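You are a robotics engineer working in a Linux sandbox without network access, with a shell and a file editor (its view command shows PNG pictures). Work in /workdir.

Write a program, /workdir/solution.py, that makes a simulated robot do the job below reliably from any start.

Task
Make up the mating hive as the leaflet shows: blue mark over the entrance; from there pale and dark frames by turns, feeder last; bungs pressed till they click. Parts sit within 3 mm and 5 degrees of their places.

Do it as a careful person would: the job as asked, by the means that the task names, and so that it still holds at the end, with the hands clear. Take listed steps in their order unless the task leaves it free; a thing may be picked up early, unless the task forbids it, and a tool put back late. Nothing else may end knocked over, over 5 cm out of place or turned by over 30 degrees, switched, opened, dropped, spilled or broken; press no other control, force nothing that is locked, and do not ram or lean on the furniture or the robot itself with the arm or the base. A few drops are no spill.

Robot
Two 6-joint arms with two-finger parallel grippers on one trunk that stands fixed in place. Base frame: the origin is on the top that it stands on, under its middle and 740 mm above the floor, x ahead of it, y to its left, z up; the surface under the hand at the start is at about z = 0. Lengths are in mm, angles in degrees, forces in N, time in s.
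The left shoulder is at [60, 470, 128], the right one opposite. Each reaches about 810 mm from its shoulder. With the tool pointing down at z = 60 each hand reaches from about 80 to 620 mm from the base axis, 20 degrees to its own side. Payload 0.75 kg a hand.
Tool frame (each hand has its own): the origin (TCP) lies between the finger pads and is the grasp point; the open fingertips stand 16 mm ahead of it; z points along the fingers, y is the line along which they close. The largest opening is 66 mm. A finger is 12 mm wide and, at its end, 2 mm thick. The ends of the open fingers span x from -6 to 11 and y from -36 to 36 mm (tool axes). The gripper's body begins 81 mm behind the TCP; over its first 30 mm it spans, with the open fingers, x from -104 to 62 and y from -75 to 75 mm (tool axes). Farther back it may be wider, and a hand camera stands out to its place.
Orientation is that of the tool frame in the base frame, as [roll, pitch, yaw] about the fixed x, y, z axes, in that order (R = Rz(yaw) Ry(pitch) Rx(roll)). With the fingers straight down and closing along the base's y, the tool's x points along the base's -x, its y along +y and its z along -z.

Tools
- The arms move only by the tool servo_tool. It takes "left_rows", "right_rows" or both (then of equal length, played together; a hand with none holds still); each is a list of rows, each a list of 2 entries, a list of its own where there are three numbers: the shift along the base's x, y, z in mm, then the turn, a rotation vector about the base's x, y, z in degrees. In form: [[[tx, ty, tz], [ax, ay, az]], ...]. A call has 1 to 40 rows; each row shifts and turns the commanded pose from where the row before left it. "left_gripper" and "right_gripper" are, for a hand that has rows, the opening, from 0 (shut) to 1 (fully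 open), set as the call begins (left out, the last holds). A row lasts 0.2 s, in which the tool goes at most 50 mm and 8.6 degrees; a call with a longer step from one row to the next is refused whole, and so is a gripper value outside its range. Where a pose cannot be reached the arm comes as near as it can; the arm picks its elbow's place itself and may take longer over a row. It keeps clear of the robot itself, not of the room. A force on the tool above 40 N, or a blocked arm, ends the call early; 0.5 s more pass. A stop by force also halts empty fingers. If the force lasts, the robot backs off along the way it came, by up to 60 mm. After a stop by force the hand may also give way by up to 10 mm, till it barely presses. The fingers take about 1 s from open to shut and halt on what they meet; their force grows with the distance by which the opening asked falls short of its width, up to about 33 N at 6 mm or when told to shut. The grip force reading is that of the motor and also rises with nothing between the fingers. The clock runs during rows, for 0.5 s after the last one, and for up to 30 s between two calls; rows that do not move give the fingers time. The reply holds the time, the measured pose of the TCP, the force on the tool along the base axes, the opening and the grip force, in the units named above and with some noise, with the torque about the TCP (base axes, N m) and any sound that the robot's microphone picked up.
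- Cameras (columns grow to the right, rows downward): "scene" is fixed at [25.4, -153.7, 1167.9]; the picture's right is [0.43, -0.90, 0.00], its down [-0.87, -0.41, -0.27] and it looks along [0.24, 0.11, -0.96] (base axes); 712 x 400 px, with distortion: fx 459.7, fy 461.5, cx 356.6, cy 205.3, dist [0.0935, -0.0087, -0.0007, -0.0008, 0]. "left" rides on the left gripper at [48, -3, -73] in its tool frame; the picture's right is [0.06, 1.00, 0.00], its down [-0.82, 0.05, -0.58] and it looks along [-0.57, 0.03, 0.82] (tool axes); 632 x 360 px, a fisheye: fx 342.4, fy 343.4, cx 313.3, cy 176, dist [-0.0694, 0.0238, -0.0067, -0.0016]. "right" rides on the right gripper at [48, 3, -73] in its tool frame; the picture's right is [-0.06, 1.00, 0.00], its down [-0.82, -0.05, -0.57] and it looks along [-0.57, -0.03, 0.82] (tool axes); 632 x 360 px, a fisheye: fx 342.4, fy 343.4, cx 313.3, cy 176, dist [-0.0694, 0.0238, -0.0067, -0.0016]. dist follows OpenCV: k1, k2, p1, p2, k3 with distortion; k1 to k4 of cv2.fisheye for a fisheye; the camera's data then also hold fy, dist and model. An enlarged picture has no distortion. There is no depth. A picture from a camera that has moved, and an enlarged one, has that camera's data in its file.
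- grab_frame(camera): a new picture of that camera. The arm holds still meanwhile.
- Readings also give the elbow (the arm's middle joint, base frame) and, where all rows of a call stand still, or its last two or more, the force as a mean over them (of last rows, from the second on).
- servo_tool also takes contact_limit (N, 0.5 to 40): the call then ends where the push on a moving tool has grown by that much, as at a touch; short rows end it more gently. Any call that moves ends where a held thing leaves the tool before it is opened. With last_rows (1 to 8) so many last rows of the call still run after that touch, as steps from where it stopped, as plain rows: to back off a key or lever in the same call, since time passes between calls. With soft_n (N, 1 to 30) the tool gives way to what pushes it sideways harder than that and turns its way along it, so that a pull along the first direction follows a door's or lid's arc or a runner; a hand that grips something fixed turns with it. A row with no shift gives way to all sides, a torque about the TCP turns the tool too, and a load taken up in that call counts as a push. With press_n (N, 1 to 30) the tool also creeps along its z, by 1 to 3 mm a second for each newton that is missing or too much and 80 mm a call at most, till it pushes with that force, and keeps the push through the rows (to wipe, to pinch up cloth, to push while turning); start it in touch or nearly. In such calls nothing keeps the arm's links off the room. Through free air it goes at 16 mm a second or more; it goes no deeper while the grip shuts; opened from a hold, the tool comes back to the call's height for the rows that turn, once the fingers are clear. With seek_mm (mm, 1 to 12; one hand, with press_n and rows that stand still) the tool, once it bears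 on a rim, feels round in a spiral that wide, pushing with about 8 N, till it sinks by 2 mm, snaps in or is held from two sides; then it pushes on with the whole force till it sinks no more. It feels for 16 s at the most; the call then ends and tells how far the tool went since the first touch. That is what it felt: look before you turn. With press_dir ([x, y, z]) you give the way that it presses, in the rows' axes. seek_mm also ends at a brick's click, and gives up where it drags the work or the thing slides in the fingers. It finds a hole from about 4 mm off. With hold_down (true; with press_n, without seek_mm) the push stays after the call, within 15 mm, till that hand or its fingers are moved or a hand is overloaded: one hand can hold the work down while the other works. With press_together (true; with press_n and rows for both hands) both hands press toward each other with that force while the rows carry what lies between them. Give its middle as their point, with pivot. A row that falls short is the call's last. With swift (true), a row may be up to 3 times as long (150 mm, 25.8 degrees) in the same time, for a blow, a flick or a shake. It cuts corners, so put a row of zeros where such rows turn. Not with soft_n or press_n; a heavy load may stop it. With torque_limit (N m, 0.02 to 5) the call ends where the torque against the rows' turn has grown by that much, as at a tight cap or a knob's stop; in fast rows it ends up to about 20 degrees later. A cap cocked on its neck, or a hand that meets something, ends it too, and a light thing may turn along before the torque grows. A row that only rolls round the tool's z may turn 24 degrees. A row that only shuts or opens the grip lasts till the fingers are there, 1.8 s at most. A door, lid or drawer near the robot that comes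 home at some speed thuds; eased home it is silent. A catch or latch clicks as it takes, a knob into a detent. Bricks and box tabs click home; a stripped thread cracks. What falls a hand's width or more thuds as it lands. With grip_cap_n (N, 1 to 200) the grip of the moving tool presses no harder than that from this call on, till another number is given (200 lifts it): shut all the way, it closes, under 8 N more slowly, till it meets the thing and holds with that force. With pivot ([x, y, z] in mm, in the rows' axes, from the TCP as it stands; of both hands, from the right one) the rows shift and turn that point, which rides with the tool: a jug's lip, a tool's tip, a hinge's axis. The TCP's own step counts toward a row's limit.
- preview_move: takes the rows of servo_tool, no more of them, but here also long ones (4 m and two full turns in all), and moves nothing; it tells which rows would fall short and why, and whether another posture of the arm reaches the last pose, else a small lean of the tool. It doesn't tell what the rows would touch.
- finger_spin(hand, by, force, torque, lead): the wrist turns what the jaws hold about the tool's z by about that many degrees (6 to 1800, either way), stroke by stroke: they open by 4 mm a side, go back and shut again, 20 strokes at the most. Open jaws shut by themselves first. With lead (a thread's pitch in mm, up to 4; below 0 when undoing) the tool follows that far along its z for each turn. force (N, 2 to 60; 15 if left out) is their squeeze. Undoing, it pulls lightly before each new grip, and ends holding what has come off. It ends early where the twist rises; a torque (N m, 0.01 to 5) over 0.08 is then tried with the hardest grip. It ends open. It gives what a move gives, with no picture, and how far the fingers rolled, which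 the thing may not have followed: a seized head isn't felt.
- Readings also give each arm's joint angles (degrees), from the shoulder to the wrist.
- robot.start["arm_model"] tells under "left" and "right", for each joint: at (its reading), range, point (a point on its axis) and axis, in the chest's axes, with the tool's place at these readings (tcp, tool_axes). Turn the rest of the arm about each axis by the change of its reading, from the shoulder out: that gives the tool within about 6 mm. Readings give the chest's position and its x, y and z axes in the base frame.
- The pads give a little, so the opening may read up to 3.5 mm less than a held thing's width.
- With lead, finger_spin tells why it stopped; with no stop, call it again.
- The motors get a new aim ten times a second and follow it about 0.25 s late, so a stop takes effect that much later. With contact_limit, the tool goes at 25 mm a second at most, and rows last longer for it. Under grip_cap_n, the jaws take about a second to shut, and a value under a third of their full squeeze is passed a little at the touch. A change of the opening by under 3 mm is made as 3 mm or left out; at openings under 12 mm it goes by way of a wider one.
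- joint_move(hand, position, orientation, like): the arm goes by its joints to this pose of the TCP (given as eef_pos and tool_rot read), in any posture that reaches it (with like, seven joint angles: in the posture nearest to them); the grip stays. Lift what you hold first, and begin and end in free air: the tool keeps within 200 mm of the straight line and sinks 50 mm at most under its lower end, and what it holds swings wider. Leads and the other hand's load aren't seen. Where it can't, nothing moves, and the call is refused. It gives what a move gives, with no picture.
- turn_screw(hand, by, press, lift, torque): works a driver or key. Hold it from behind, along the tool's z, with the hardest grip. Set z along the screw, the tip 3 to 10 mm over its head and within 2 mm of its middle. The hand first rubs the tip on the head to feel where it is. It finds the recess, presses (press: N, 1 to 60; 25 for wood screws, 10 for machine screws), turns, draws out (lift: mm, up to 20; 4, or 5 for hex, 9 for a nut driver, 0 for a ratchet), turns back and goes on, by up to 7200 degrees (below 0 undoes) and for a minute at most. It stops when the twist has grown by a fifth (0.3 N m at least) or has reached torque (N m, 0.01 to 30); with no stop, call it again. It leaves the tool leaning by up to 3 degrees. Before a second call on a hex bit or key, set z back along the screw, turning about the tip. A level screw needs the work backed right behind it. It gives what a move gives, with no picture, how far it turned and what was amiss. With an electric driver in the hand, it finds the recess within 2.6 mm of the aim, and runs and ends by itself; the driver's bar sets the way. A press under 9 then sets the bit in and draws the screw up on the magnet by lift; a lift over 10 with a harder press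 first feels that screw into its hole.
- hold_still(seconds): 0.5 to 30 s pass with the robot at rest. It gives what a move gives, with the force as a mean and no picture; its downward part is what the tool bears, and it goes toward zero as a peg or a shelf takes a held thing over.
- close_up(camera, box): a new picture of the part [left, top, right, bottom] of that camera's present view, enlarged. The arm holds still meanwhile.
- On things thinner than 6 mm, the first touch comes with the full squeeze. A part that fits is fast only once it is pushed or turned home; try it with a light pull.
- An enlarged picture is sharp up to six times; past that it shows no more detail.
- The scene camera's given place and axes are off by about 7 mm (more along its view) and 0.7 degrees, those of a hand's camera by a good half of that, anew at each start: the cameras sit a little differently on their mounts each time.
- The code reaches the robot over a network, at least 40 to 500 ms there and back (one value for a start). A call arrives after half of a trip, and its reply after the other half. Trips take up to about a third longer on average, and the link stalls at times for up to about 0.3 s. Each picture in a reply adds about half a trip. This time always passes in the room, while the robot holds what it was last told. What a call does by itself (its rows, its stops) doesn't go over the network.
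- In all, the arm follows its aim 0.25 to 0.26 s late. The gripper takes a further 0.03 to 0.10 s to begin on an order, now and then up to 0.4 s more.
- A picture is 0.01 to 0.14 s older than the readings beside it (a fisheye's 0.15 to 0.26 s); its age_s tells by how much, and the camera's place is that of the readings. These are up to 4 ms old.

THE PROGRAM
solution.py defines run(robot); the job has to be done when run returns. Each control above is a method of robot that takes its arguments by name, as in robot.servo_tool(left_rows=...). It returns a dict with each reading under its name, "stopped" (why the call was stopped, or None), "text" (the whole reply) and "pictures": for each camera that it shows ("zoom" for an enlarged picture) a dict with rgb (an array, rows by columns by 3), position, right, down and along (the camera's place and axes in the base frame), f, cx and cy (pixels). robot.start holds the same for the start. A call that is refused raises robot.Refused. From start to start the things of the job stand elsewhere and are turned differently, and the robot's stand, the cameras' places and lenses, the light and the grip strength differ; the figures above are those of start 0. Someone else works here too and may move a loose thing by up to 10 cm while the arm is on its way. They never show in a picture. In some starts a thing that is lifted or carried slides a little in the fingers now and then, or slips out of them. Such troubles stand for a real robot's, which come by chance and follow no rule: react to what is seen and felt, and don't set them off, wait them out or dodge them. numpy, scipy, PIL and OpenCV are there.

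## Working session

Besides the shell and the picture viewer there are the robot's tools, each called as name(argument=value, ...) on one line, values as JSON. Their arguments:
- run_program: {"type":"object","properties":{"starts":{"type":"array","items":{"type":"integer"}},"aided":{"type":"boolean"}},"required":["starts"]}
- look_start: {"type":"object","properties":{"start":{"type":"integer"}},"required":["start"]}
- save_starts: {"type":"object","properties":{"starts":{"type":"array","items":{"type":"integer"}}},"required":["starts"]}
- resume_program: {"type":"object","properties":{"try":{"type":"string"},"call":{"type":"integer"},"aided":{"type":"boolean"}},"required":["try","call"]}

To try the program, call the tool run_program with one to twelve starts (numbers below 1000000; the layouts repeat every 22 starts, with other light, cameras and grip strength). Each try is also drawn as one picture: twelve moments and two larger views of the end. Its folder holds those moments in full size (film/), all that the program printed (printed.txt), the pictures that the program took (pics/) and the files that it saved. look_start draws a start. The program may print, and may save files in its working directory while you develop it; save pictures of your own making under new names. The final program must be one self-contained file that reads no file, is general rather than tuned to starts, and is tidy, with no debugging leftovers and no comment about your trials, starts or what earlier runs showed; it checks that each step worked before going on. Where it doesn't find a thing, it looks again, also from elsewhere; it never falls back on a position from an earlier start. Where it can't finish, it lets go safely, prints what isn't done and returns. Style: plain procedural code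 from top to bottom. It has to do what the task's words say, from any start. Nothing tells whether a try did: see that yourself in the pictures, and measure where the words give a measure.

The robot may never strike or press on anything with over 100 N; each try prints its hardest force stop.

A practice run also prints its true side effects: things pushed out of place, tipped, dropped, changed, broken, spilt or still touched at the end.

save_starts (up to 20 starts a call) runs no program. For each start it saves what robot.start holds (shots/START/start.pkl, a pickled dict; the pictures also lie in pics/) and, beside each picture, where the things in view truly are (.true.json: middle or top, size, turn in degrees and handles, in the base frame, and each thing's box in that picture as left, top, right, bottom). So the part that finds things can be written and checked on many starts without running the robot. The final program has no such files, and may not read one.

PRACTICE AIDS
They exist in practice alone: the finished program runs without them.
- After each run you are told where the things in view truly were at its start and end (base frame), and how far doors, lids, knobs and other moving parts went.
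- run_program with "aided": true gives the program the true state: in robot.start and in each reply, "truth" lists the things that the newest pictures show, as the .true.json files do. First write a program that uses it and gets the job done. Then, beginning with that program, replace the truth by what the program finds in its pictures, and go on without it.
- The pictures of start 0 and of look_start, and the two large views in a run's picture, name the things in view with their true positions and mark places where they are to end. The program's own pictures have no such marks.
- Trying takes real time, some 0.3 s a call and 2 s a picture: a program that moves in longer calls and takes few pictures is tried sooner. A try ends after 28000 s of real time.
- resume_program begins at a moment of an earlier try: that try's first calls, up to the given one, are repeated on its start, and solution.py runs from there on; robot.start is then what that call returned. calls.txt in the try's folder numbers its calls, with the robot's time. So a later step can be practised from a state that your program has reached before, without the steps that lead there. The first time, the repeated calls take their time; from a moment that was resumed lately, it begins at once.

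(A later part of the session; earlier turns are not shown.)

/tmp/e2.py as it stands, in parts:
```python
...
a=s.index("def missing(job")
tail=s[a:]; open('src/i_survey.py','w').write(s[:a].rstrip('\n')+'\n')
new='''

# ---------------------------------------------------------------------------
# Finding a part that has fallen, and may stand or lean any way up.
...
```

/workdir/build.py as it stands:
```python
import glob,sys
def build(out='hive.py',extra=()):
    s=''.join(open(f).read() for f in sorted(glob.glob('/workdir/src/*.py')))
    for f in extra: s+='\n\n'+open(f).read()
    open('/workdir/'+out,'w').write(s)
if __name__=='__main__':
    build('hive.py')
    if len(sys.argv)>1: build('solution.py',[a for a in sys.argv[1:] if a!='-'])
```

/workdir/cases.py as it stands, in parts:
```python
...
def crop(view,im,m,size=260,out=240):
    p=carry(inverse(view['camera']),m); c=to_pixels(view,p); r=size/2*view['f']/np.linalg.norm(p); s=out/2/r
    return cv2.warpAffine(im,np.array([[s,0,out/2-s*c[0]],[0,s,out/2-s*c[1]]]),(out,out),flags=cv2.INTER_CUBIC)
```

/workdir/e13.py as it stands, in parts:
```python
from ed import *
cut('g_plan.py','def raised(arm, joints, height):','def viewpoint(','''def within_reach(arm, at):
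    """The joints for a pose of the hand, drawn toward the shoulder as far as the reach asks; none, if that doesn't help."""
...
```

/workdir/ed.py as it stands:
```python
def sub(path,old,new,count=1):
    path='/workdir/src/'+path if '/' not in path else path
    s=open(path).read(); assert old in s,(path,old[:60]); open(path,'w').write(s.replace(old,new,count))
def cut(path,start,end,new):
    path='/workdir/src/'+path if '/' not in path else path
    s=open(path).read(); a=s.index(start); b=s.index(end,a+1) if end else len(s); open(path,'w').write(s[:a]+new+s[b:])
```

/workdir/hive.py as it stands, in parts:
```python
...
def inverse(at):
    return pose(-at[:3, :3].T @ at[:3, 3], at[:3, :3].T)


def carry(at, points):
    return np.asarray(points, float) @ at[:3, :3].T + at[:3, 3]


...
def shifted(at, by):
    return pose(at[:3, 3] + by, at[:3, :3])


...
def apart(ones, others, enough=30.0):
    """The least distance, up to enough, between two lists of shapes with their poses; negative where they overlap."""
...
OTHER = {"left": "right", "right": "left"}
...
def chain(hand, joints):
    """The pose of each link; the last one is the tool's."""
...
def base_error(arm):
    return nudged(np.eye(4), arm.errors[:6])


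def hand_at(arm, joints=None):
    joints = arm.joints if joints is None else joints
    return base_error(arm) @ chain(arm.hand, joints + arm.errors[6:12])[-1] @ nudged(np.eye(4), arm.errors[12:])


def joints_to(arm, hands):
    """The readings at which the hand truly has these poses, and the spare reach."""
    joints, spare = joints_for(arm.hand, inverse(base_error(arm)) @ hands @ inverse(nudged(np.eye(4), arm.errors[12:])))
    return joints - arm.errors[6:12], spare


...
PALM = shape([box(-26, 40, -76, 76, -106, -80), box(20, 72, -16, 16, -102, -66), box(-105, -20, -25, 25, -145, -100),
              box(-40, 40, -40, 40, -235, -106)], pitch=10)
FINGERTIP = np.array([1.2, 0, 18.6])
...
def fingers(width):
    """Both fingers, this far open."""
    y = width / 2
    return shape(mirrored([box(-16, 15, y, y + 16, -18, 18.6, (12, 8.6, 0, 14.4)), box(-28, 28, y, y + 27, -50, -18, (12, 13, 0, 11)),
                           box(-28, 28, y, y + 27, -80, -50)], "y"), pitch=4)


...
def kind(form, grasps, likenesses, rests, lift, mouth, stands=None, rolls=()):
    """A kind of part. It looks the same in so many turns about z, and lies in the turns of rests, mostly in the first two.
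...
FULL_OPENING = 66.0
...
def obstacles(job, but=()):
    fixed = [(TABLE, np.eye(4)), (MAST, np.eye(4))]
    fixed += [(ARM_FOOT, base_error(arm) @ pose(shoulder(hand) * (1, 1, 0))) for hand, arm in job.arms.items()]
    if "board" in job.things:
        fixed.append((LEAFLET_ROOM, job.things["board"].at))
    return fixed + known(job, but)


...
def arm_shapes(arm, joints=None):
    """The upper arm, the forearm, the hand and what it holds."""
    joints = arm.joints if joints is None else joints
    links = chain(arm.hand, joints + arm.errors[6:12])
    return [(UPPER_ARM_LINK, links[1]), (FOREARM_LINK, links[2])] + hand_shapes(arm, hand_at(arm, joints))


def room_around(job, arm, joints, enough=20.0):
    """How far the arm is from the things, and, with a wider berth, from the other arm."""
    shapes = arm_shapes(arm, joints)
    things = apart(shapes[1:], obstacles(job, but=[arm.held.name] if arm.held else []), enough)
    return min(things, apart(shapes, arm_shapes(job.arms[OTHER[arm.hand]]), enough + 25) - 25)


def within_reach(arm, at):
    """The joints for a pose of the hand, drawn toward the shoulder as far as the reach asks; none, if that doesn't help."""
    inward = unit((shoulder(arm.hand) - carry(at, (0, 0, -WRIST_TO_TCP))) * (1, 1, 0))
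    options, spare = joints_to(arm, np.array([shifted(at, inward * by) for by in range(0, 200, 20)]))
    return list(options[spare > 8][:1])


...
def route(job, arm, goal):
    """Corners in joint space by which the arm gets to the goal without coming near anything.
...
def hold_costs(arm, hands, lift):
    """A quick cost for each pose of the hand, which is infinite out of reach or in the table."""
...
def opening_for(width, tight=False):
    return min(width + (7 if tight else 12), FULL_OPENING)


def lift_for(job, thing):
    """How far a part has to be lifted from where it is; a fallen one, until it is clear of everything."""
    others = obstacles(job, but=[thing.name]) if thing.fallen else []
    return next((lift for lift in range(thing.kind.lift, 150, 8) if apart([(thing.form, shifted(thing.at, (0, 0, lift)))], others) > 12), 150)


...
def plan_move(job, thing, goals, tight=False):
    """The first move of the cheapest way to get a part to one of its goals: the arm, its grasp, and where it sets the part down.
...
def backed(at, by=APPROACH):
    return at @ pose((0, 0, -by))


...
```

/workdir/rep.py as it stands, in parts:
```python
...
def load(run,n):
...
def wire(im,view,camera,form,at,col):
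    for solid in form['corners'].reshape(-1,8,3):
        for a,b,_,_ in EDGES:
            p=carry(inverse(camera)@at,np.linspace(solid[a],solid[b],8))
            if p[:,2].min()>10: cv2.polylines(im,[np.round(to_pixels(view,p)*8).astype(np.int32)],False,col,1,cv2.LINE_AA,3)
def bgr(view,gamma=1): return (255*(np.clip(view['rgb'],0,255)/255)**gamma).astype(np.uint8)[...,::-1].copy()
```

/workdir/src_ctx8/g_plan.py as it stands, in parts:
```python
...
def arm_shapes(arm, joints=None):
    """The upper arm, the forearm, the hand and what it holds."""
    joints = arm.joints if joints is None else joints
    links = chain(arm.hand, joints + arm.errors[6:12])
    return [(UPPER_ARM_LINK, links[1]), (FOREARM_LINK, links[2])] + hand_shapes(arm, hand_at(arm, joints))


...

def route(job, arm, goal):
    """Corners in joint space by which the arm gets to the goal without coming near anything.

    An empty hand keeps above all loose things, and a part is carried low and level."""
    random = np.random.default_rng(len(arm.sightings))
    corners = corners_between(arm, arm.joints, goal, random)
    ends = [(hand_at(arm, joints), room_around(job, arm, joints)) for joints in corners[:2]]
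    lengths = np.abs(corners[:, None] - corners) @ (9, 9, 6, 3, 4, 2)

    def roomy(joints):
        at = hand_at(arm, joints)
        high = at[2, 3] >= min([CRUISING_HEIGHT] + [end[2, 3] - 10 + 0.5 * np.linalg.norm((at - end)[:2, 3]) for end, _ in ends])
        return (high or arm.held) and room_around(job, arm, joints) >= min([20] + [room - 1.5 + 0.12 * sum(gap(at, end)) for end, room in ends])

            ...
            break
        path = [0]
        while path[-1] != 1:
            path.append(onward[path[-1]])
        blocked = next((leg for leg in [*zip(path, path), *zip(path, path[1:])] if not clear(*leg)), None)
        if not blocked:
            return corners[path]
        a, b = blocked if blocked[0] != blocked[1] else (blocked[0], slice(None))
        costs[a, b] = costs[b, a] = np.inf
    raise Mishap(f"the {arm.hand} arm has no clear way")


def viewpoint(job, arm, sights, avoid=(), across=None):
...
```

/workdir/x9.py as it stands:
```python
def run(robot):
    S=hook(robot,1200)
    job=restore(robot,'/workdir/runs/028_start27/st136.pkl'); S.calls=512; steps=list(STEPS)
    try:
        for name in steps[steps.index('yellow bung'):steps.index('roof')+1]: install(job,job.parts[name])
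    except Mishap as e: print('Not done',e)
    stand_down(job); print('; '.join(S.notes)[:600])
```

```bash
cd /workdir && cat src/i_tumble.py; cat rep.py; cat cases.py; cat t57.py; ls runs/038_start53 | grep -v -E "^(ov|st)[0-9]"; df -h /workdir | tail -1
```

```text
# ---------------------------------------------------------------------------
# Finding a part that has fallen, and may stand or lean any way up.
# ---------------------------------------------------------------------------

def strange_edges(job, view, thing):
    """A copy of a view with only those longer edges that are near the thing's colour and belong to no known thing."""
    camera, layers, strokes = camera_of(job, view), edge_layers(view), [np.zeros((0, 2, 2))]
    coloured = cv2.blur(np.max([tint(view, thing.colour, shade) for shade in (1, 2, 3)], 0), (3, 3)) > 0.4
    for name, other in job.things.items():
        points, ways = outline(view, camera, other.form, other.at, known(job, but=[name]))
        strokes.append(to_pixels(view, carry(inverse(camera) @ other.at, np.stack([points - 3 * ways, points + 3 * ways], 1))))
    strokes = np.concatenate(strokes)
    across, down = (strokes[:, 1] - strokes[:, 0]).T
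    for k, layer in enumerate(layers):
        kept, alike = cv2.dilate(np.uint8(coloured), np.ones((9, 9), np.uint8)), np.abs((np.arctan2(down, across) / np.pi * 8 - k) % 8 - 4) < 1.5
        cv2.polylines(kept, list(np.rint(strokes[alike]).astype(np.int32)), False, 0, 5)
        _, pieces, sizes, _ = cv2.connectedComponentsWithStats(np.uint8(layer))
        layer &= (kept > 0) & (np.hypot(sizes[:, 2], sizes[:, 3]) > 12)[pieces]
    return dict(view, distances=edge_distances(layers), nearness={})


def evidence_for(job, views, thing, spot, random):
    """What poses of a thing about a spot are judged by: the strange edges, which cells of the room are filled and
    which each view shows, and some of the thing's edge points (from its middle) with the sides from which they show."""
    form, middle = thing.form, thing.kind.middle
    picks, sides = random.permutation(len(form["points"]))[:160], unit(random.normal(size=(300, 3)))
    grid = spot + np.moveaxis(np.mgrid[-245:246:7, -245:246:7, -14:260:7], 0, -1)
    sheets, solids = grid.reshape(len(grid), -1, 3), known(job) + [(TABLE, np.eye(4))]
    return SimpleNamespace(
        views=[strange_edges(job, view, thing) for view in views], spot=spot, grid=grid, sides=sides,
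        filled=np.ravel([np.max([depth_in(solid["planes"], carry(inverse(at), sheet)) for solid, at in solids], 0) > 2 for sheet in sheets]),
        shown=[np.ravel([in_sight(view, view["camera"], sheet, known(job))[1] for sheet in sheets]) for view in views],
        points=form["points"][picks] - middle, ways=form["ways"][picks],
        facing=np.array([~hidden(middle + 400 * side, form["points"][picks], [(form, np.eye(4))]) for side in sides]))


def merits_of(evidence, poses, width, count):
    """How well, in each pose of its middle, that many of the thing's edge points meet the evidence to within that many pixels."""
    points, ways, merits = evidence.points[:count], evidence.ways[:count], []
    for batch in np.array_split(poses, len(poses) // 2500 + 1):
        turns, middles = batch[:, :3, :3], batch[:, None, :3, 3]
        places = np.r_[np.zeros((1, 3)), points] @ turns.transpose(0, 2, 1) + middles - evidence.grid[0, 0, 0]
        cells = np.ravel_multi_index(np.rint(places / 7).astype(int).transpose(2, 0, 1), evidence.grid.shape[:3], mode="clip")
        filled = evidence.filled[cells]
        merit = -0.1 * filled[:, 0] - 0.5 * filled.mean(1) - ((middles - evidence.spot)[:, 0, :2] ** 2).sum(1) / 1e6
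        for view, shown in zip(evidence.views, evidence.shown):
            side = (((view["camera"][:3, 3] - middles) @ turns)[:, 0] @ evidence.sides.T).argmax(1)
            reward = rewards(view, inverse(view["camera"]) @ batch, points, ways, nearness(view, width))
            merit += (reward * evidence.facing[side, :count] * shown[cells[:, 1:]]).mean(1) / len(evidence.views)
        merits.append(merit)
    return np.concatenate(merits)


def fallen_poses(job, views, thing):
    """The likeliest poses of a thing below where it was last. Of many random ones the best are kept, and are
    bettered by ever smaller nudges and by swings about their own edges."""
    random, spot = np.random.default_rng(len(thing.false_places) + len(views)), carry(thing.at, thing.kind.middle) * (1, 1, 0)
    evidence, count = evidence_for(job, views, thing, spot, random), 60000
    poses = many_nudged(pose(spot), np.c_[random.normal(0, 60, (count, 2)), random.uniform(5, 170, count), Rotation.random(count, random).as_rotvec()])
    poses = poses[np.argsort(-merits_of(evidence, poses, 10, 48))]
    poses[500:, :3, 3] = random.normal(poses[np.arange(500, count) % 500, :3, 3], 15)
    merits = merits_of(evidence, poses, 10, 48)
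    for scale in (1, 1, 0.8, 0.6, 0.5, 0.5, 0.4, 0.4, 0.3, 0.2, 0.1):
        moves = list(many_nudged(np.eye(4), random.normal(size=(30, 6)) * spread(12, 15) * scale * np.linspace(0, 1.3, 30)[:, None]))
        for hinge in random.integers(len(evidence.points), size=20):
            swing = np.outer(random.normal(0, (20, 1)), evidence.ways[hinge]).ravel()
            moves.append(nudged(pose(evidence.points[hinge]), swing) @ pose(-evidence.points[hinge]))
        trials = poses[np.argsort(-merits)[:int(100 + 1000 * scale ** 2)], None] @ np.array(moves)
        merits = merits_of(evidence, trials.reshape(-1, 4, 4), 10 if scale == 1 else 6 if scale > 0.3 else 3, int(50 / scale)).reshape(len(trials), -1)
        poses, merits = trials[np.arange(len(trials)), merits.argmax(1)], merits.max(1)
    chosen = []
    for at in poses[np.argsort(-merits)]:
        if len(chosen) < 20 and all(sum(gap(at, turned_like(thing.kind, other, at))) > 15 for other in chosen):
            chosen.append(at)
    return [at @ pose(-thing.kind.middle) for at in chosen]


def locate_fallen(job, views, thing):
    """Enters a fallen thing among the known ones, if it fits all these views well in some pose."""
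    part, shots = thing.kind, [(view, number) for number, view in enumerate(views)]
    items = {number: item(camera_of(job, view)) for view, number in shots}
    items.update({name: item(other.at, None, other.form, False) for name, other in job.things.items()})

    def judged(guess):
        items[thing.name] = result = item(guess, doubt_of(guess, 4, 5, pose(carry(guess, part.middle))), thing.form)
        fit(shots, items, (8, 5, 3, 2))
        middle = carry(result["at"], [part.middle])
        trust = 0.85 ** sum(np.linalg.norm(middle - place) < 20 for place in thing.false_places)
        trust *= all(depth_in(form["planes"], carry(inverse(at), middle)) < 1 for form, at in known(job))
        return dict(result, score=trust * result["score"], worth=(trust * result["score"] - 0.25) * result["count"])

    guesses = fallen_poses(job, views, thing) + free_slots(job, thing, rack_slots(job) + hive_slots(job))
    best = max(map(judged, guesses), key=lambda result: result["worth"])
    best = max(map(judged, other_ways_up(part, best["at"])), key=lambda result: result["worth"])
    if best["score"] > 0.4 and best["count"] > 0.7 * len(thing.form["points"]):
        enter(job, views, thing, best["at"], fallen=True)


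# ---------------------------------------------------------------------------
# Searching.
# ---------------------------------------------------------------------------

def missing(job, things):
    return [thing for thing in things if thing.name not in job.things or (thing.form is BODY and not job.mark_seen)]


def search_view(job, view, things, least):
    """Looks for things in a view. The big ones come first, and of those the plainest, lest one be taken for another."""
    frames = [thing for thing in job.parts.values() if thing.hangs]
    if all(frame.at is None for frame in frames):
        read_rack(job, view)
    waiting = [thing for thing in missing(job, things) if not thing.hangs or thing.at is not None or least < 0.3]
    big = [thing for thing in waiting if np.ptp(thing.form["corners"], axis=0).max() > 150]
    ranks = {thing.name: -plainest(job, view, thing, np.inf)["plain"] for thing in big if len(big) > 1}
    for thing in sorted(waiting, key=lambda thing: ranks.get(thing.name, 1)):
        locate(job, view, thing, np.inf, least)


def lookouts(job):
    """New views of the work area, from the hands all round and from the scene camera."""
    for arm in job.arms.values():
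        for heading in (0, 25, 50, 75):
            travel(job, arm, np.array([heading, -20.0, 75, 0, 110, 0]))
            yield hand_view(job, arm)
        travel(job, arm, REST_JOINTS)
    yield scene_view(job)


def seek_nearby(job, overview, thing, least):
    """Looks for a thing from all sides of where it last was."""
    views = [overview]
    for arm in job.arms.values():
        for view in views_of(job, arm, [carry(thing.at, thing.kind.middle) * (1, 1, 0.4)], 3):
            camera_of(job, view)
            views.append(view)
        travel(job, arm, PARKED_JOINTS)
    if thing.name not in job.things:
        locate_fallen(job, views, thing)
    for view in views:
        search_view(job, view, [thing], least)


def seek(job, things):
    """Looks from ever other places until all these things are found."""
    for least in (0.3, 0.27, 0.2):
        if not missing(job, things):
            return
        for arm in job.arms.values():
            travel(job, arm, PARKED_JOINTS)
        overview = scene_view(job)
        for thing in missing(job, things):
            if thing.at is not None:
                seek_nearby(job, overview, thing, least)
        search_view(job, overview, things, least)
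        for view in lookouts(job) if missing(job, things) else ():
            search_view(job, view, things, least)
            if not missing(job, things):
                return
        for thing in missing(job, things):
            thing.false_places.clear()
    if missing(job, things):
        raise Mishap("can't find the " + ", ".join(thing.name for thing in missing(job, things)))
# offline replay of saved states (practice only)
import pickle,dev,json,glob,builtins
import hive
from hive import *
exec(open('/workdir/devhook.py').read(),vars(hive)); from hive import snap,unsnap,overlay
def picture(d,call):
    import os
    calls=[int(l.split()[0]) for l in open(d+'/calls.txt') if 'grab_frame' in l or 'close_up' in l]
    files=sorted((f for f in glob.glob(d+'/pics/*.png') if not os.path.basename(f).startswith('000_')),key=lambda f:int(os.path.basename(f).split('_')[0]))
    return files[calls.index(call)-len(calls)] if len(files)<len(calls) else files[calls.index(call)]
def load(run,n):
    d=glob.glob(f'/workdir/runs/{run}*')[0]; st=pickle.load(open(f'{d}/st{n:03d}.pkl','rb'))
    class R:
        def preview_move(s,**k): return {'text':''}
    job=unsnap(R(),st); views=[]
    for v in st['views']:
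        f=picture(d,v['call']) if v['arm'] else f"{d}/mosaic{v['call']}.png"
        rgb=cv2.GaussianBlur(cv2.imread(f)[...,::-1].astype(np.float32),(0,0),.7)
        v=dict(v,rgb=rgb,gx=cv2.Scharr(rgb,cv2.CV_32F,1,0,scale=1/32),gy=cv2.Scharr(rgb,cv2.CV_32F,0,1,scale=1/32),arm=v['arm'] and job.arms[v['arm']])
        views.append(screen_arms(job,v,hand_at(v['arm'],v['joints'])@v['arm'].mount if v['arm'] else job.scene_camera))
    return job,views,({**job.parts,**job.things}.get(st.get('thing'))),st
def wire(im,view,camera,form,at,col):
    for solid in form['corners'].reshape(-1,8,3):
        for a,b,_,_ in EDGES:
            p=carry(inverse(camera)@at,np.linspace(solid[a],solid[b],8))
            if p[:,2].min()>10: cv2.polylines(im,[np.round(to_pixels(view,p)*8).astype(np.int32)],False,col,1,cv2.LINE_AA,3)
def bgr(view,gamma=1): return (255*(np.clip(view['rgb'],0,255)/255)**gamma).astype(np.uint8)[...,::-1].copy()
# practice only: the landed parts of the drop experiments
from rep import *
KEY={'entr':'entrance','body':'hive body','feed':'frame feeder','dark':'dark comb','pale':'pale wax','inne':'inner cover','yell':'queen cell','red ':'feed bung','roof':'hive roof'}
def listing(pattern='037_*'):
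    out=[]
    for d in sorted(glob.glob('/workdir/runs/'+pattern)):
        for f in sorted(glob.glob(d+'/landed*.pkl')):
            out.append((d.split('/')[-1],pickle.load(open(f,'rb'))))
    return out
def case(run,c):
    views=[]
    for n in c['ns']:
        job,v,thing,st=load(run,n); views+=v
    off=job.things['board'].at@pose(-c['board'])
    T=[]
    for x in c['truth']:
        m=carry(off,x['centre'])
        if KEY[thing.name[:4]] in x['name'] and not any(o.kind is thing.kind and o.colour==thing.colour and x['tilt']<4 and np.linalg.norm(carry(o.at,o.kind.middle)-m)<6 for o in job.things.values()) and all(np.linalg.norm(m-y['m'])>3 for y in T): T.append(dict(x,m=m))
    return job,views,thing,T
def crop(view,im,m,size=260,out=240):
    p=carry(inverse(view['camera']),m); c=to_pixels(view,p); r=size/2*view['f']/np.linalg.norm(p); s=out/2/r
    return cv2.warpAffine(im,np.array([[s,0,out/2-s*c[0]],[0,s,out/2-s*c[1]]]),(out,out),flags=cv2.INTER_CUBIC)
# why no plan?
from cases import *
import sys,time,os
L=listing(os.environ.get('PAT','037_*'))
for i in map(int,sys.argv[2:]):
    f=f"v/found{L[i][0][:3]}_{i}.pkl"
    job,_,thing,_=load(L[i][0],L[i][1]['ns'][-1]); thing.at=pickle.load(open(f,'rb')); job.things[thing.name]=thing; part=thing.kind
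    print(i,thing.name,carry(thing.at,part.middle).round(),thing.at[:3,:3].T.round(2).tolist(),'places',len(resting_places(job,thing)))
    G=np.array([g[0] for g in part.grasps]); rows=[]
    for arm in job.arms.values():
        H=(thing.at@part.takings)@G[:,None]; c=hold_costs(arm,H,part.lift)
        for g,l in zip(*np.nonzero(np.isfinite(c))):
            at=H[g,l]; w=part.grasps[g][1]; others=obstacles(job); back=backed(at)
            tips=min(apart([(fingers(round(opening_for(w))),backed(at,b))],others,4) for b in(0,12,30))
            palm=min(apart([(PALM,at),(PALM,back)],others,22),5+apart([(fingers(FULL_OPENING),back)],others,17))
            rows.append((min(tips-1,palm-7),f"{arm.hand[0]} w{w} {carry(G[g],FINGERTIP).round()} lean{np.degrees(np.arccos(-at[2,2])):.0f} tips{tips:.1f} palm{palm:.0f}/{apart([(PALM,at)],others,22):.0f} c{c[g,l]:.0f}"))
    rows.sort(key=lambda r:-r[0]); print('   ',len(rows),'reach;',sum(r[0]>0 for r in rows),'free;',' | '.join(r[1] for r in rows[:3]))
calls.txt
ck_body.pkl
ck_dark_frame_1.pkl
ck_dark_frame_2.pkl
ck_dark_frame_3.pkl
ck_entrance_block.pkl
ck_feeder.pkl
ck_inner_cover.pkl
ck_pale_frame_1.pkl
ck_pale_frame_2.pkl
ck_pale_frame_3.pkl
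ck_red_bung.pkl
ck_roof.pkl
ck_seek1436.pkl
ck_seek206.pkl
ck_seek326.pkl
ck_seek376.pkl
ck_seek414.pkl
ck_seek554.pkl
ck_seek584.pkl
ck_seek615.pkl
ck_seek646.pkl
ck_seek668.pkl
ck_seek722.pkl
ck_seek786.pkl
ck_seek834.pkl
ck_seek872.pkl
ck_seek925.pkl
ck_seek93.pkl
ck_yellow_bung.pkl
drives.pkl
film
film.png
landed036.pkl
landed061.pkl
landed088.pkl
landed128.pkl
landed155.pkl
landed201.pkl
landed219.pkl
landed237.pkl
landed257.pkl
landed272.pkl
landed312.pkl
landed333.pkl
landed374.pkl
landed408.pkl
landed448.pkl
landed541.pkl
log.txt
mosaic1436.png
mosaic15.png
mosaic206.png
mosaic326.png
mosaic376.png
mosaic414.png
mosaic554.png
mosaic584.png
mosaic615.png
mosaic646.png
mosaic668.png
mosaic711.png
mosaic722.png
mosaic786.png
mosaic834.png
mosaic872.png
mosaic914.png
mosaic925.png
mosaic93.png
pics
printed.txt
solution.py
/dev/vda        252G  5.6G   76G   7% /
```

```bash
cd /workdir && cp -r src src_ctx9 && sed -n '/PLAN467/,/PLAN471/p' runs/038_start53/log.txt | cut -c1-200; sed -n '/PLAN203/,/PLAN206/p' runs/038_start61/log.txt | cut -c1-200
cat > t59.py <<'EOF'
from rep import *
import time
for run,n in(('038_start53',470),('038_start61',205)):
    job,_,thing,st=load(run,n); m=plan_move(job,thing,st['goals']); arm=m.arm; other=job.arms[OTHER[arm.hand]]
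    goal=joints_to(arm,shifted(m.hand,(0,0,thing.kind.lift)))[0]
    print(run,arm.joints.round(),goal.round(),other.joints.round(),'room',room_around(job,arm,arm.joints),room_around(job,arm,goal))
    for q in(arm.joints,goal):
        sh=arm_shapes(arm,q); print('  ',{k:round(apart(sh[1:],[(t.form,t.at)],20)) for k,t in job.things.items() if apart(sh[1:],[(t.form,t.at)],20)<20},apart(sh,arm_shapes(other),200), hand_at(arm,q)[:3,3].round(),hand_at(other)[:3,3].round())
    t0=time.time()
    try: print(route(job,arm,goal).round())
    except Mishap as e: print(e,time.time()-t0)
EOF
timeout 300 python3 t59.py
```

```text
[2651 c951] PLAN467 pale frame 2 right  w 31.6 tip [ 4. -0. 76.] roll 0 lean 55>55@1 camtop goal [364.7 -43.6  47.8]
[2659 c954]   look468 r:210/0.68 d0.6/0.1
[2661 c954]   locate469 r pale frame 2 130 True plain 0.63 180/0.67 mid[ 421.5 -217.8   55.8] up[0.01 0.   1.  ] yaw1 d[ 0.5  0.6 -0.2] 
[2674 c959] MISHAP the right arm has no clear way @ ['advance', 'put', 'route']
[2678 c962] PLAN470 pale frame 2 right held w 30.8 tip [-49. 175. 112.] roll -0 lean 55>55@1 camtop goal [364.7 -43.6  47.8]
[2681 c962] MISHAP the right arm has no clear way @ ['advance', 'put', 'travel', 'route']
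[2686 c965] PLAN471 pale frame 2 right held w 30.8 tip [-49. 175. 112.] roll -0 lean 55>55@1 camtop goal [364.7 -43.6  47.8]
[1544 c785] PLAN203 red bung right  w 32.0 tip [-2. -1. 13.] roll -1 lean 51>40@60 camunder REST [259.3 138.9  24.3]
[1562 c788]   look204 r:377/0.69 d0.8/0.1 | red bung 111/0.54 at[361.6 -17.5 164. ] d[ 0.1  0.1 -0.4][ 0.7 -0.4 -0. ]
[1574 c796] MISHAP the right arm has no clear way @ ['advance', 'put', 'travel', 'route']
[1581 c799] PLAN205 red bung right held w 30.1 tip [-189.   18.  146.] roll 0 lean 40>40@60 camunder REST [259.3 138.9  24.3]
[1586 c799] MISHAP the right arm has no clear way @ ['advance', 'put', 'travel', 'route']
[1593 c802] PLAN206 red bung right held w 30.1 tip [-189.   18.  146.] roll 0 lean 40>40@60 camunder REST [259.3 138.9  24.3]
038_start53 [ 57.  -3. 117. -74.  50. -87.] [ 75.  20.  80. -66.  73. -91.] [ 35.  14.  65.  17.  93. -62.] room 20.0 11.848929284480569
   {'pale frame 2': 19} 200 [ 409. -218.  200.] [395. 174. 274.]
   {'dark frame 2': 14, 'body': 12} 95.75421953315407 [353. -44. 231.] [395. 174. 274.]
the right arm has no clear way 2.628145217895508
038_start61 [ 47.  10.  98.  48.  38. 110.] [ 76.  40.  70. -21.  32.  27.] [ 56. -41. 141.  -1.  61.  -8.] room 20.0 13.589752930904993
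   {} 200 [362. -30. 204.] [176. 292. 156.]
   {'inner cover': 14, 'body': 14} 74.6933831549542 [261. 141.  67.] [176. 292. 156.]
the right arm has no clear way 2.892313003540039
```

```bash
cd /workdir && cat >> t59.py <<'EOF'
    obs=obstacles(job,but=[arm.held.name]); names=['table','mast','footL','footR','leaflet']+[k for k in job.things if k!=arm.held.name]
    def why(q):
        sh=arm_shapes(arm,q); return hand_at(arm,q)[:3,3].round(),{(k,i):round(apart([s],[o],20)) for k,o in zip(names,obs) for i,s in enumerate(sh) if i and apart([s],[o],20)<20},round(apart(sh,arm_shapes(other),200))
    for q in np.linspace(arm.joints,goal,8): print('   line',*why(q))
    for h in(25,45,65,90,120):
        for q in within_reach(arm,shifted(hand_at(arm,goal),(0,0,h))): print('   up',h,*why(q))
EOF
timeout 300 python3 t59.py
```

```text
038_start53 [ 57.  -3. 117. -74.  50. -87.] [ 75.  20.  80. -66.  73. -91.] [ 35.  14.  65.  17.  93. -62.] room 20.0 11.848929284480569
   {'pale frame 2': 19} 200 [ 409. -218.  200.] [395. 174. 274.]
   {'dark frame 2': 14, 'body': 12} 95.75421953315407 [353. -44. 231.] [395. 174. 274.]
the right arm has no clear way 2.616288900375366
   line [ 409. -218.  200.] {} 200
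   line [ 408. -192.  208.] {} 180
   line [ 406. -166.  215.] {('dark frame 2', 4): 15, ('dark frame 3', 4): 16, ('body', 4): 10} 162
   line [ 400. -141.  221.] {('dark frame 2', 4): 20, ('body', 4): 2} 146
   line [ 392. -115.  225.] {('mast', 1): 18, ('dark frame 2', 4): 9, ('body', 4): 6} 134
   line [382. -91. 228.] {('mast', 1): 4, ('dark frame 2', 4): 12, ('body', 4): 8} 121
   line [369. -67. 230.] {('mast', 1): 3, ('dark frame 2', 4): 14, ('body', 4): 10} 105
   line [353. -44. 231.] {('mast', 1): 18, ('dark frame 2', 4): 14, ('body', 4): 12} 96
   up 25 [353. -44. 256.] {('mast', 1): 19} 84
   up 45 [353. -44. 276.] {('mast', 1): 20} 73
   up 65 [353. -44. 296.] {('mast', 1): 20} 72
   up 90 [353. -44. 321.] {('mast', 1): 19} 75
   up 120 [353. -44. 351.] {('mast', 1): 19} 77
038_start61 [ 47.  10.  98.  48.  38. 110.] [ 76.  40.  70. -21.  32.  27.] [ 56. -41. 141.  -1.  61.  -8.] room 20.0 13.589752930904993
   {} 200 [362. -30. 204.] [176. 292. 156.]
   {'inner cover': 14, 'body': 14} 74.6933831549542 [261. 141.  67.] [176. 292. 156.]
the right arm has no clear way 2.7591183185577393
   line [362. -30. 204.] {} 200
   line [352.  -7. 179.] {('inner cover', 2): 0, ('inner cover', 4): -4, ('body', 4): 16, ('yellow bung', 2): 16} 200
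   line [341.  17. 156.] {('pale frame 1', 2): 14, ('pale frame 1', 4): 12, ('inner cover', 2): -3, ('inner cover', 3): 3, ('inner cover', 4): -2, ('body', 2): -1, ('body', 4): -2, ('dark frame 1', 2): 15, ('dark frame 1', 4): 12, ('pale frame 2', 4): 19, ('yellow bung', 2): 12} 178
   line [329.  40. 134.] {('pale frame 1', 2): 5, ('pale frame 1', 3): 14, ('inner cover', 2): -10, ('inner cover', 3): -10, ('body', 2): -4, ('body', 3): 8, ('body', 4): 16, ('dark frame 1', 2): 12, ('yellow bung', 2): 16, ('yellow bung', 3): 18} 152
   line [316.  64. 114.] {('pale frame 1', 2): 5, ('pale frame 1', 3): 3, ('inner cover', 2): -12, ('inner cover', 3): -13, ('body', 2): -6, ('body', 3): -2, ('dark frame 1', 2): 9, ('dark frame 1', 3): 15, ('yellow bung', 3): 17} 128
   line [301.  89.  97.] {('pale frame 1', 2): 17, ('pale frame 1', 3): 8, ('inner cover', 2): -2, ('inner cover', 3): -13, ('body', 2): 0, ('body', 3): -9, ('dark frame 1', 2): 18, ('dark frame 1', 3): 14} 119
   line [283. 115.  81.] {('pale frame 1', 3): 8, ('inner cover', 3): -10, ('body', 3): -9, ('dark frame 1', 3): 19} 112
   line [261. 141.  67.] {('inner cover', 3): 14, ('body', 3): 14} 75
   up 25 [261. 141.  92.] {('inner cover', 3): 14, ('body', 3): 16} 68
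   up 45 [261. 141. 112.] {('inner cover', 3): 14, ('body', 3): 16} 65
   up 65 [261. 141. 132.] {('inner cover', 3): 15} 58
   up 90 [261. 141. 157.] {} 56
   up 120 [261. 141. 187.] {} 50
```

```bash
cd /workdir && cat > /tmp/e.py <<'EOF'
from ed import *
sub('g_plan.py','''    links = chain(arm.hand, joints + arm.errors[6:12])
    return [(UPPER''','''    links = base_error(arm) @ chain(arm.hand, joints + arm.errors[6:12])
    return [(UPPER''')
sub('g_plan.py','''def route(job, arm, goal):
    """Corners in joint space by which the arm gets to the goal without coming near anything.
''','''def route(job, arm, goal, berth=20.0):
    """Corners in joint space by which the arm gets to the goal, giving everything this berth or, failing that, half of it.
''')
sub('g_plan.py','''>= min([20] + [room - 1.5''','''>= min([berth] + [room - 1.5''')
sub('g_plan.py','''        costs[a, b] = costs[b, a] = np.inf
    raise''','''        costs[a, b] = costs[b, a] = np.inf
    if berth > 10:
        return route(job, arm, goal, berth / 2)
    raise''')
EOF
PYTHONPATH=/workdir python3 /tmp/e.py && python3 build.py && timeout 300 python3 t59.py | grep -v "line" | cut -c1-200
```

```text
038_start53 [ 57.  -3. 117. -74.  50. -87.] [ 75.  20.  80. -66.  73. -91.] [ 35.  14.  65.  17.  93. -62.] room 20.0 11.848929284480569
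   {'pale frame 2': 19} 200 [ 409. -218.  200.] [395. 174. 274.]
   {'dark frame 2': 14, 'body': 12} 95.75421953315407 [353. -44. 231.] [395. 174. 274.]
[[ 57.  -3. 117. -74.  50. -87.]
 [ 59.  -1. 104. -66.  57. -97.]
 [ 75.  20.  80. -66.  73. -91.]]
   up 25 [353. -44. 256.] {} 84
   up 45 [353. -44. 276.] {} 73
   up 65 [353. -44. 296.] {} 72
   up 90 [353. -44. 321.] {} 75
   up 120 [353. -44. 351.] {} 77
038_start61 [ 47.  10.  98.  48.  38. 110.] [ 76.  40.  70. -21.  32.  27.] [ 56. -41. 141.  -1.  61.  -8.] room 20.0 13.589752930904993
   {} 200 [362. -30. 204.] [176. 292. 156.]
   {'inner cover': 14, 'body': 14} 74.6933831549542 [261. 141.  67.] [176. 292. 156.]
[[ 47.  10.  98.  48.  38. 110.]
 [ 69.   7. 102.  45.  43. 122.]
 [ 80.  23.  81.  -6.  44. 165.]
 [ 76.  40.  70. -21.  32.  27.]]
   up 25 [261. 141.  92.] {('inner cover', 3): 14, ('body', 3): 16} 68
   up 45 [261. 141. 112.] {('inner cover', 3): 14, ('body', 3): 16} 65
   up 65 [261. 141. 132.] {('inner cover', 3): 15} 58
   up 90 [261. 141. 157.] {} 56
   up 120 [261. 141. 187.] {} 50
```

```bash
cd /workdir && cat > t60.py <<'EOF'
from cases import *
import sys,time
ims=[]
for run,n,vs in(('038_start46',91,range(84,91)),('038_start53',95,range(88,95)),('038_start78',172,range(165,172)),('038_start78',271,range(264,271))):
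    job,_,thing,st=load(run,n); part=thing.kind; B=inverse(job.things['body'].at)@thing.at
    print(run,thing.name,carry(B,part.middle).round(),B[:3,:3].T.round(2).tolist(),'lift',lift_for(job,thing))
    G=np.array([g[0] for g in part.grasps]); rows=[]
    for arm in job.arms.values():
        H=(thing.at@part.takings)@G[:,None]; c=hold_costs(arm,H,lift_for(job,thing))
        for g,l in zip(*np.nonzero(np.isfinite(c))):
            at=H[g,l]; w=part.grasps[g][1]; others=obstacles(job); back=backed(at)
            tips=min(apart([(fingers(round(opening_for(w,True))),backed(at,b))],others,4) for b in(0,12,30))
            palm=min(apart([(PALM,at),(PALM,back)],others,22),5+apart([(fingers(FULL_OPENING),back)],others,17))
            rows.append((min(tips+1,palm-7),f"{arm.hand[0]} w{w} {carry(G[g],FINGERTIP).round()} lean{np.degrees(np.arccos(-at[2,2])):.0f} tips{tips:.1f} palm{palm:.0f}/{apart([(PALM,at)],others,22):.0f} c{c[g,l]:.0f}"))
    rows.sort(key=lambda r:-r[0]); print('   ',len(rows),'reach;',sum(r[0]>0 for r in rows),'free;',' | '.join(r[1] for r in rows[:4]))
    row=[]
    for k in vs:
        j,(v,),_,_=load(run,k); im=bgr(v,.7); wire(im,v,v['camera'],thing.form,thing.at,(255,0,255)); row.append(crop(v,im,carry(job.things['body'].at,(0,0,60)),280,260))
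    ims.append(np.hstack(row))
cv2.imwrite('v/a.jpg',np.vstack(ims))
EOF
timeout 500 python3 t60.py
```

```text
038_start46 dark frame 1 [-58.  -5.  38.] [[0.89, -0.2, 0.42], [0.45, 0.12, -0.89], [0.12, 0.97, 0.2]] lift 97
    67 reach; 0 free; l w17.7 [  0. -49.  64.] lean25 tips-5.5 palm22/22 c9 | r w17.7 [  0. -49.  64.] lean25 tips-5.5 palm22/22 c6 | l w17.7 [-0. 49. 63.] lean30 tips-5.6 palm22/22 c7 | l w17.7 [  0. -49.  63.] lean30 tips-5.6 palm22/22 c7
038_start53 dark frame 1 [-19.   5.  -7.] [[-0.04, -0.05, 1.0], [0.92, -0.38, 0.02], [0.38, 0.92, 0.07]] lift 137
    41 reach; 0 free; l w31.6 [-2.  0. 75.] lean56 tips-6.0 palm0/2 c4 | l w31.6 [-2.  0. 74.] lean61 tips-6.0 palm-2/-2 c4 | l w31.6 [-3.  0. 75.] lean51 tips-6.0 palm-2/-2 c3 | l w31.6 [-3.  0. 75.] lean46 tips-5.9 palm-2/-2 c3
038_start78 dark frame 1 [ 7.  4. -7.] [[-0.02, -0.05, 1.0], [0.93, -0.36, 0.0], [0.36, 0.93, 0.05]] lift 129
    42 reach; 0 free; l w31.6 [-2.  0. 75.] lean57 tips-5.8 palm2/6 c4 | l w31.6 [-3.  0. 75.] lean52 tips-5.9 palm-1/2 c3 | l w31.6 [-2.  0. 74.] lean62 tips-6.0 palm-3/-3 c4 | l w31.6 [-3.  0. 75.] lean47 tips-6.0 palm-3/-3 c3
038_start78 pale frame 1 [-76.   0.  40.] [[1.0, -0.01, -0.01], [-0.01, 0.2, -0.98], [0.01, 0.98, 0.2]] lift 129
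    82 reach; 0 free; r w17.7 [-0. 49. 64.] lean1 tips-1.8 palm22/22 c5 | r w17.7 [  0. -48.  65.] lean11 tips-2.0 palm22/22 c1 | r w17.7 [-0. 48. 65.] lean11 tips-2.0 palm22/22 c1 | r w17.7 [  0. -49.  66.] lean21 tips-2.1 palm22/22 c1
```

View /workdir/v/a.jpg

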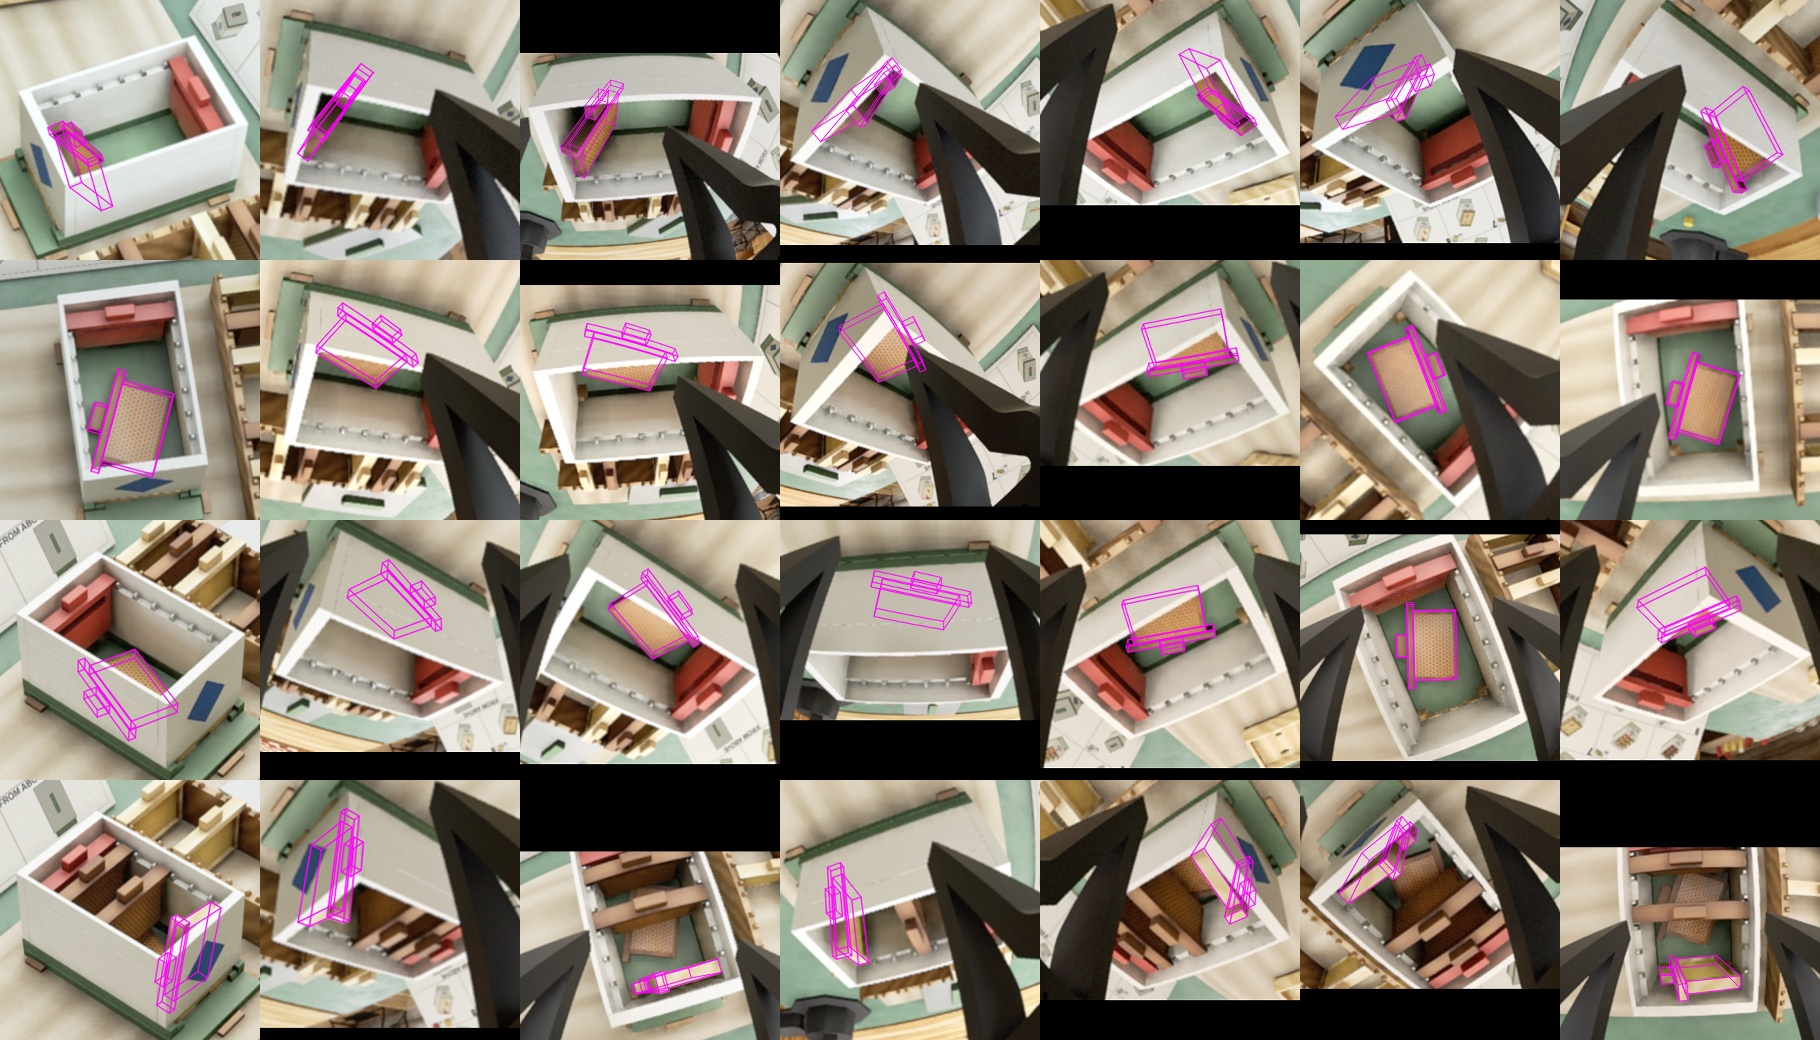

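```bash
cd /workdir && for f in runs/0{1,2,3}*/log.txt; do if grep -q "STOPPED" $f && ! grep -q DROP $f; then echo $f; grep -E "PLAN|STOPPED|MISHAP" $f | grep -B1 -A2 STOPPED | cut -c1-210; fi; done 2>/dev/null | tail -60; cat mkres.py; cat x7.py
```

```text
runs/021_start0/log.txt
[ 124 c45] PLAN22 entrance block left  w 12 tip [0. 1. 4.] lean 3>10@-89 camtop goal [304.4 -46.4  21.6]
[ 225 c90]    STOPPED stopped in row 6 (left hand): the force on the tool passed its limit at 46 N (the readings are from after the stop); the commanded pose is now the measured one | t: 194.4 left_eef_pos: [29
[ 225 c90] MISHAP the left arm was stopped: stopped in row 6 (left hand): the force on the tool passed its limit at 46 N (the readings are from after the stop); the commanded pose is now the measured one @ ['ad
[ 231 c92] PLAN29 entrance block left held w 10.8 tip [-140.   -7.  -37.] lean 24>24@-153 camtop REST [165.7 -48.2   0. ]
runs/021_start4/log.txt
[ 108 c39] PLAN19 entrance block left  w 12 tip [ 0. 25.  3.] lean 6>0@-29 camunder goal [282.6 -46.3  21.5]
[ 137 c51]    STOPPED stopped in row 4 (left hand): the force on the tool passed its limit at 45 N (the readings are from after the stop); the commanded pose is now the measured one | t: 140.1 left_eef_pos: [25
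[ 137 c51] MISHAP the left arm was stopped: stopped in row 4 (left hand): the force on the tool passed its limit at 45 N (the readings are from after the stop); the commanded pose is now the measured one @ ['ad
[ 141 c54] PLAN22 entrance block left  w 12 tip [ -0. -25.   4.] lean 5>0@-29 camtop goal [282.6 -46.3  21.5]
runs/023_start1/log.txt
[ 826 c574] PLAN103 red bung left  w 32 tip [-2. -3. 13.] lean 45>45@-61 camtop goal [447.  -60.2 136.5]
[ 907 c614]    STOPPED stopped in row 2 (left hand): the force on the tool passed its limit at 40 N (the readings are from after the stop); the commanded pose is now the measured one | t: 918.3 left_eef_pos: [4
[ 907 c614] MISHAP the left arm was stopped @ ['advance', 'press_home', 'bear_down', 'send']
[ 915 c619] PLAN108 red bung right  w 32 tip [ 0. -2. 12.] lean 25>20@58 camunder goal [447.  -60.2 136.5]
runs/025_start12/log.txt
[ 357 c946] PLAN58 entrance block right  w 12 tip [0. 3. 5.] roll 1 lean 50>40@30 camunder REST [ 151.4 -134.9    0. ]
[ 391 c962]    STOPPED stopped in row 9 (right hand): the held thing left the tool; the commanded pose is now the measured one | t: 364.8 left_eef_pos: [230.8, 11.6, 128.0] left_tool_rot: [180.0, 18.4, 58.8] le
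[ 391 c962] MISHAP the right arm was stopped @ ['advance', 'put', 'travel', 'drive', 'send']
[ 461 c1309] PLAN65 entrance block right  w 14 tip [-1. 24.  7.] roll -0 lean 40>50@120 camunder REST [  96.8 -211.    52. ]
runs/027_start25/log.txt
[ 379 c202] PLAN51 dark frame 2 right  w 31.6 tip [-2. -0. 74.] roll 0 lean 20>20@-0 camtop goal [364.5 -47.6  47.9]
[ 398 c213]    STOPPED stopped in row 13 (right hand): the held thing left the tool; the commanded pose is now the measured one | t: 418.0 left_eef_pos: [414.1, 160.7, 268.1] left_tool_rot: [-178.2, 23.1, 85.5]
[ 398 c213] MISHAP the right arm was stopped @ ['advance', 'take', 'glide', 'drive', 'send']
[ 416 c227] PLAN56 dark frame 2 right  w 31.6 tip [-1. -0. 74.] roll 0 lean 15>15@-0 camtop goal [364.5 -47.6  47.9]
runs/031_start40/log.txt
[ 711 c423] PLAN120 inner cover left  w 8 tip [ -0. -61.  18.] roll -0 lean 0>0@0 camtop goal [423.3 269.1   9. ]
[ 728 c435]    STOPPED stopped in row 10 (left hand): the held thing left the tool; the commanded pose is now the measured one | t: 755.6 left_eef_pos: [422.8, 288.0, 86.7] left_tool_rot: [176.7, -0.7, -170.2] 
[ 728 c435] MISHAP the left arm was stopped @ ['advance', 'put', 'travel', 'drive', 'send']
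runs/032_start29/log.txt
[ 547 c261] PLAN61 dark frame 3 right  w 31.6 tip [ 3. -0. 75.] roll 0 lean 35>35@-0 camtop goal [440.    5.6  48.3]
[ 565 c275]    STOPPED stopped in row 8 (right hand): the held thing left the tool; the commanded pose is now the measured one | t: 593.7 left_eef_pos: [469.9, 212.6, 267.3] left_tool_rot: [179.1, 19.4, 73.6] l
[ 565 c275] MISHAP the right arm was stopped @ ['advance', 'take', 'glide', 'drive', 'send']
[ 587 c287] PLAN66 dark frame 3 right  w 31.6 tip [ 3.  0. 75.] roll -0 lean 35>35@-0 camtop goal [440.    5.6  48.3]
runs/032_start36/log.txt
[ 817 c405] PLAN90 inner cover left  w 8 tip [ 3. 61. 19.] roll 0 lean 25>25@-0 camtop goal [386.5 -45.1 128.9]
[ 840 c418]    STOPPED stopped in row 10 (left hand): the held thing left the tool; the commanded pose is now the measured one | t: 876.0 left_eef_pos: [407.1, 221.3, 145.8] left_tool_rot: [178.8, -16.2, 92.6] 
[ 840 c418] MISHAP the left arm was stopped @ ['advance', 'put', 'travel', 'drive', 'send']
[ 856 c431] PLAN95 inner cover left  w 8 tip [ 4. 61. 19.] roll 0 lean 30>30@-0 camtop goal [386.5 -45.1 128.9]
runs/034_start57/log.txt
[ 393 c178] PLAN57 dark frame 2 right  w 31.6 tip [-1.  0. 74.] roll 0 lean 15>15@-1 camtop goal [384.  -59.5  47.9]
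[ 426 c189]    STOPPED stopped in row 19 (right hand): the held thing left the tool; the commanded pose is now the measured one | t: 455.7 left_eef_pos: [414.8, 157.0, 263.7] left_tool_rot: [179.4, 19.6, 83.9] 
[ 426 c189] MISHAP the right arm was stopped @ ['advance', 'put', 'travel', 'drive', 'send']
[ 451 c204] PLAN62 dark frame 2 right  w 31.6 tip [ 2. -0. 74.] roll 0 lean 25>25@-1 camtop goal [384.  -59.5  47.9]
runs/035_start23/log.txt
[1080 c508] PLAN108 roof right  w 19 tip [-3.  0. 29.] roll -0 lean 20>20@0 camtop goal [391.4 -53.3 144.3]
[1105 c520]    STOPPED stopped in row 21 (right hand): the held thing left the tool; the commanded pose is now the measured one | t: 1062.9 left_eef_pos: [342.5, 167.0, 344.5] left_tool_rot: [-179.0, 20.5, 95.3
[1105 c520] MISHAP the right arm was stopped @ ['advance', 'put', 'travel', 'drive', 'send']
[1287 c633] MISHAP can't find the roof @ ['advance', 'seek']
runs/035_start31/log.txt
[ 122 c39] PLAN21 body left  w 5 tip [-1. 63. 81.] roll 0 lean 5>5@90 camtop goal [ 90.6 200.7   0. ]
[ 144 c52]    STOPPED stopped in row 8 (left hand): the held thing left the tool; the commanded pose is now the measured one | t: 149.4 left_eef_pos: [374.1, 211.8, 168.0] left_tool_rot: [-178.8, -5.4, 166.3] l
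[ 144 c52] MISHAP the left arm was stopped @ ['advance', 'put', 'travel', 'drive', 'send']
[ 160 c66] PLAN26 entrance block none
# python3 mkres.py RUN STATE CALL "first part" ["last part"] : builds a solution.py that resumes there
import sys,glob,subprocess
run,n,call,first=sys.argv[1:5]; last=sys.argv[5] if len(sys.argv)>5 else 'roof'
d=glob.glob(f'/workdir/runs/{run}*')[0]; f=f'{d}/st{int(n):03d}.pkl' if n.isdigit() else f'{d}/ck_{n}.pkl'
open('/workdir/x9.py','w').write(f'''def run(robot):
    S=hook(robot,1200)
    job=restore(robot,{f!r}); S.calls={call}; steps=list(STEPS)
    try:
        for name in steps[steps.index({first!r}):steps.index({last!r})+1]: install(job,job.parts[name])
    except Mishap as e: print('Not done',e)
    stand_down(job); print('; '.join(S.notes)[:600])
''')
subprocess.run(['python3','build.py','devhook.py','x9.py'],cwd='/workdir')
real_run=run
def run(robot):
    import time
    S=hook(robot,4000)
    try: real_run(robot)
    finally: print('calls',S.calls,'secs',round(time.time()-S.t0),'; '.join(S.notes)[:600])
```

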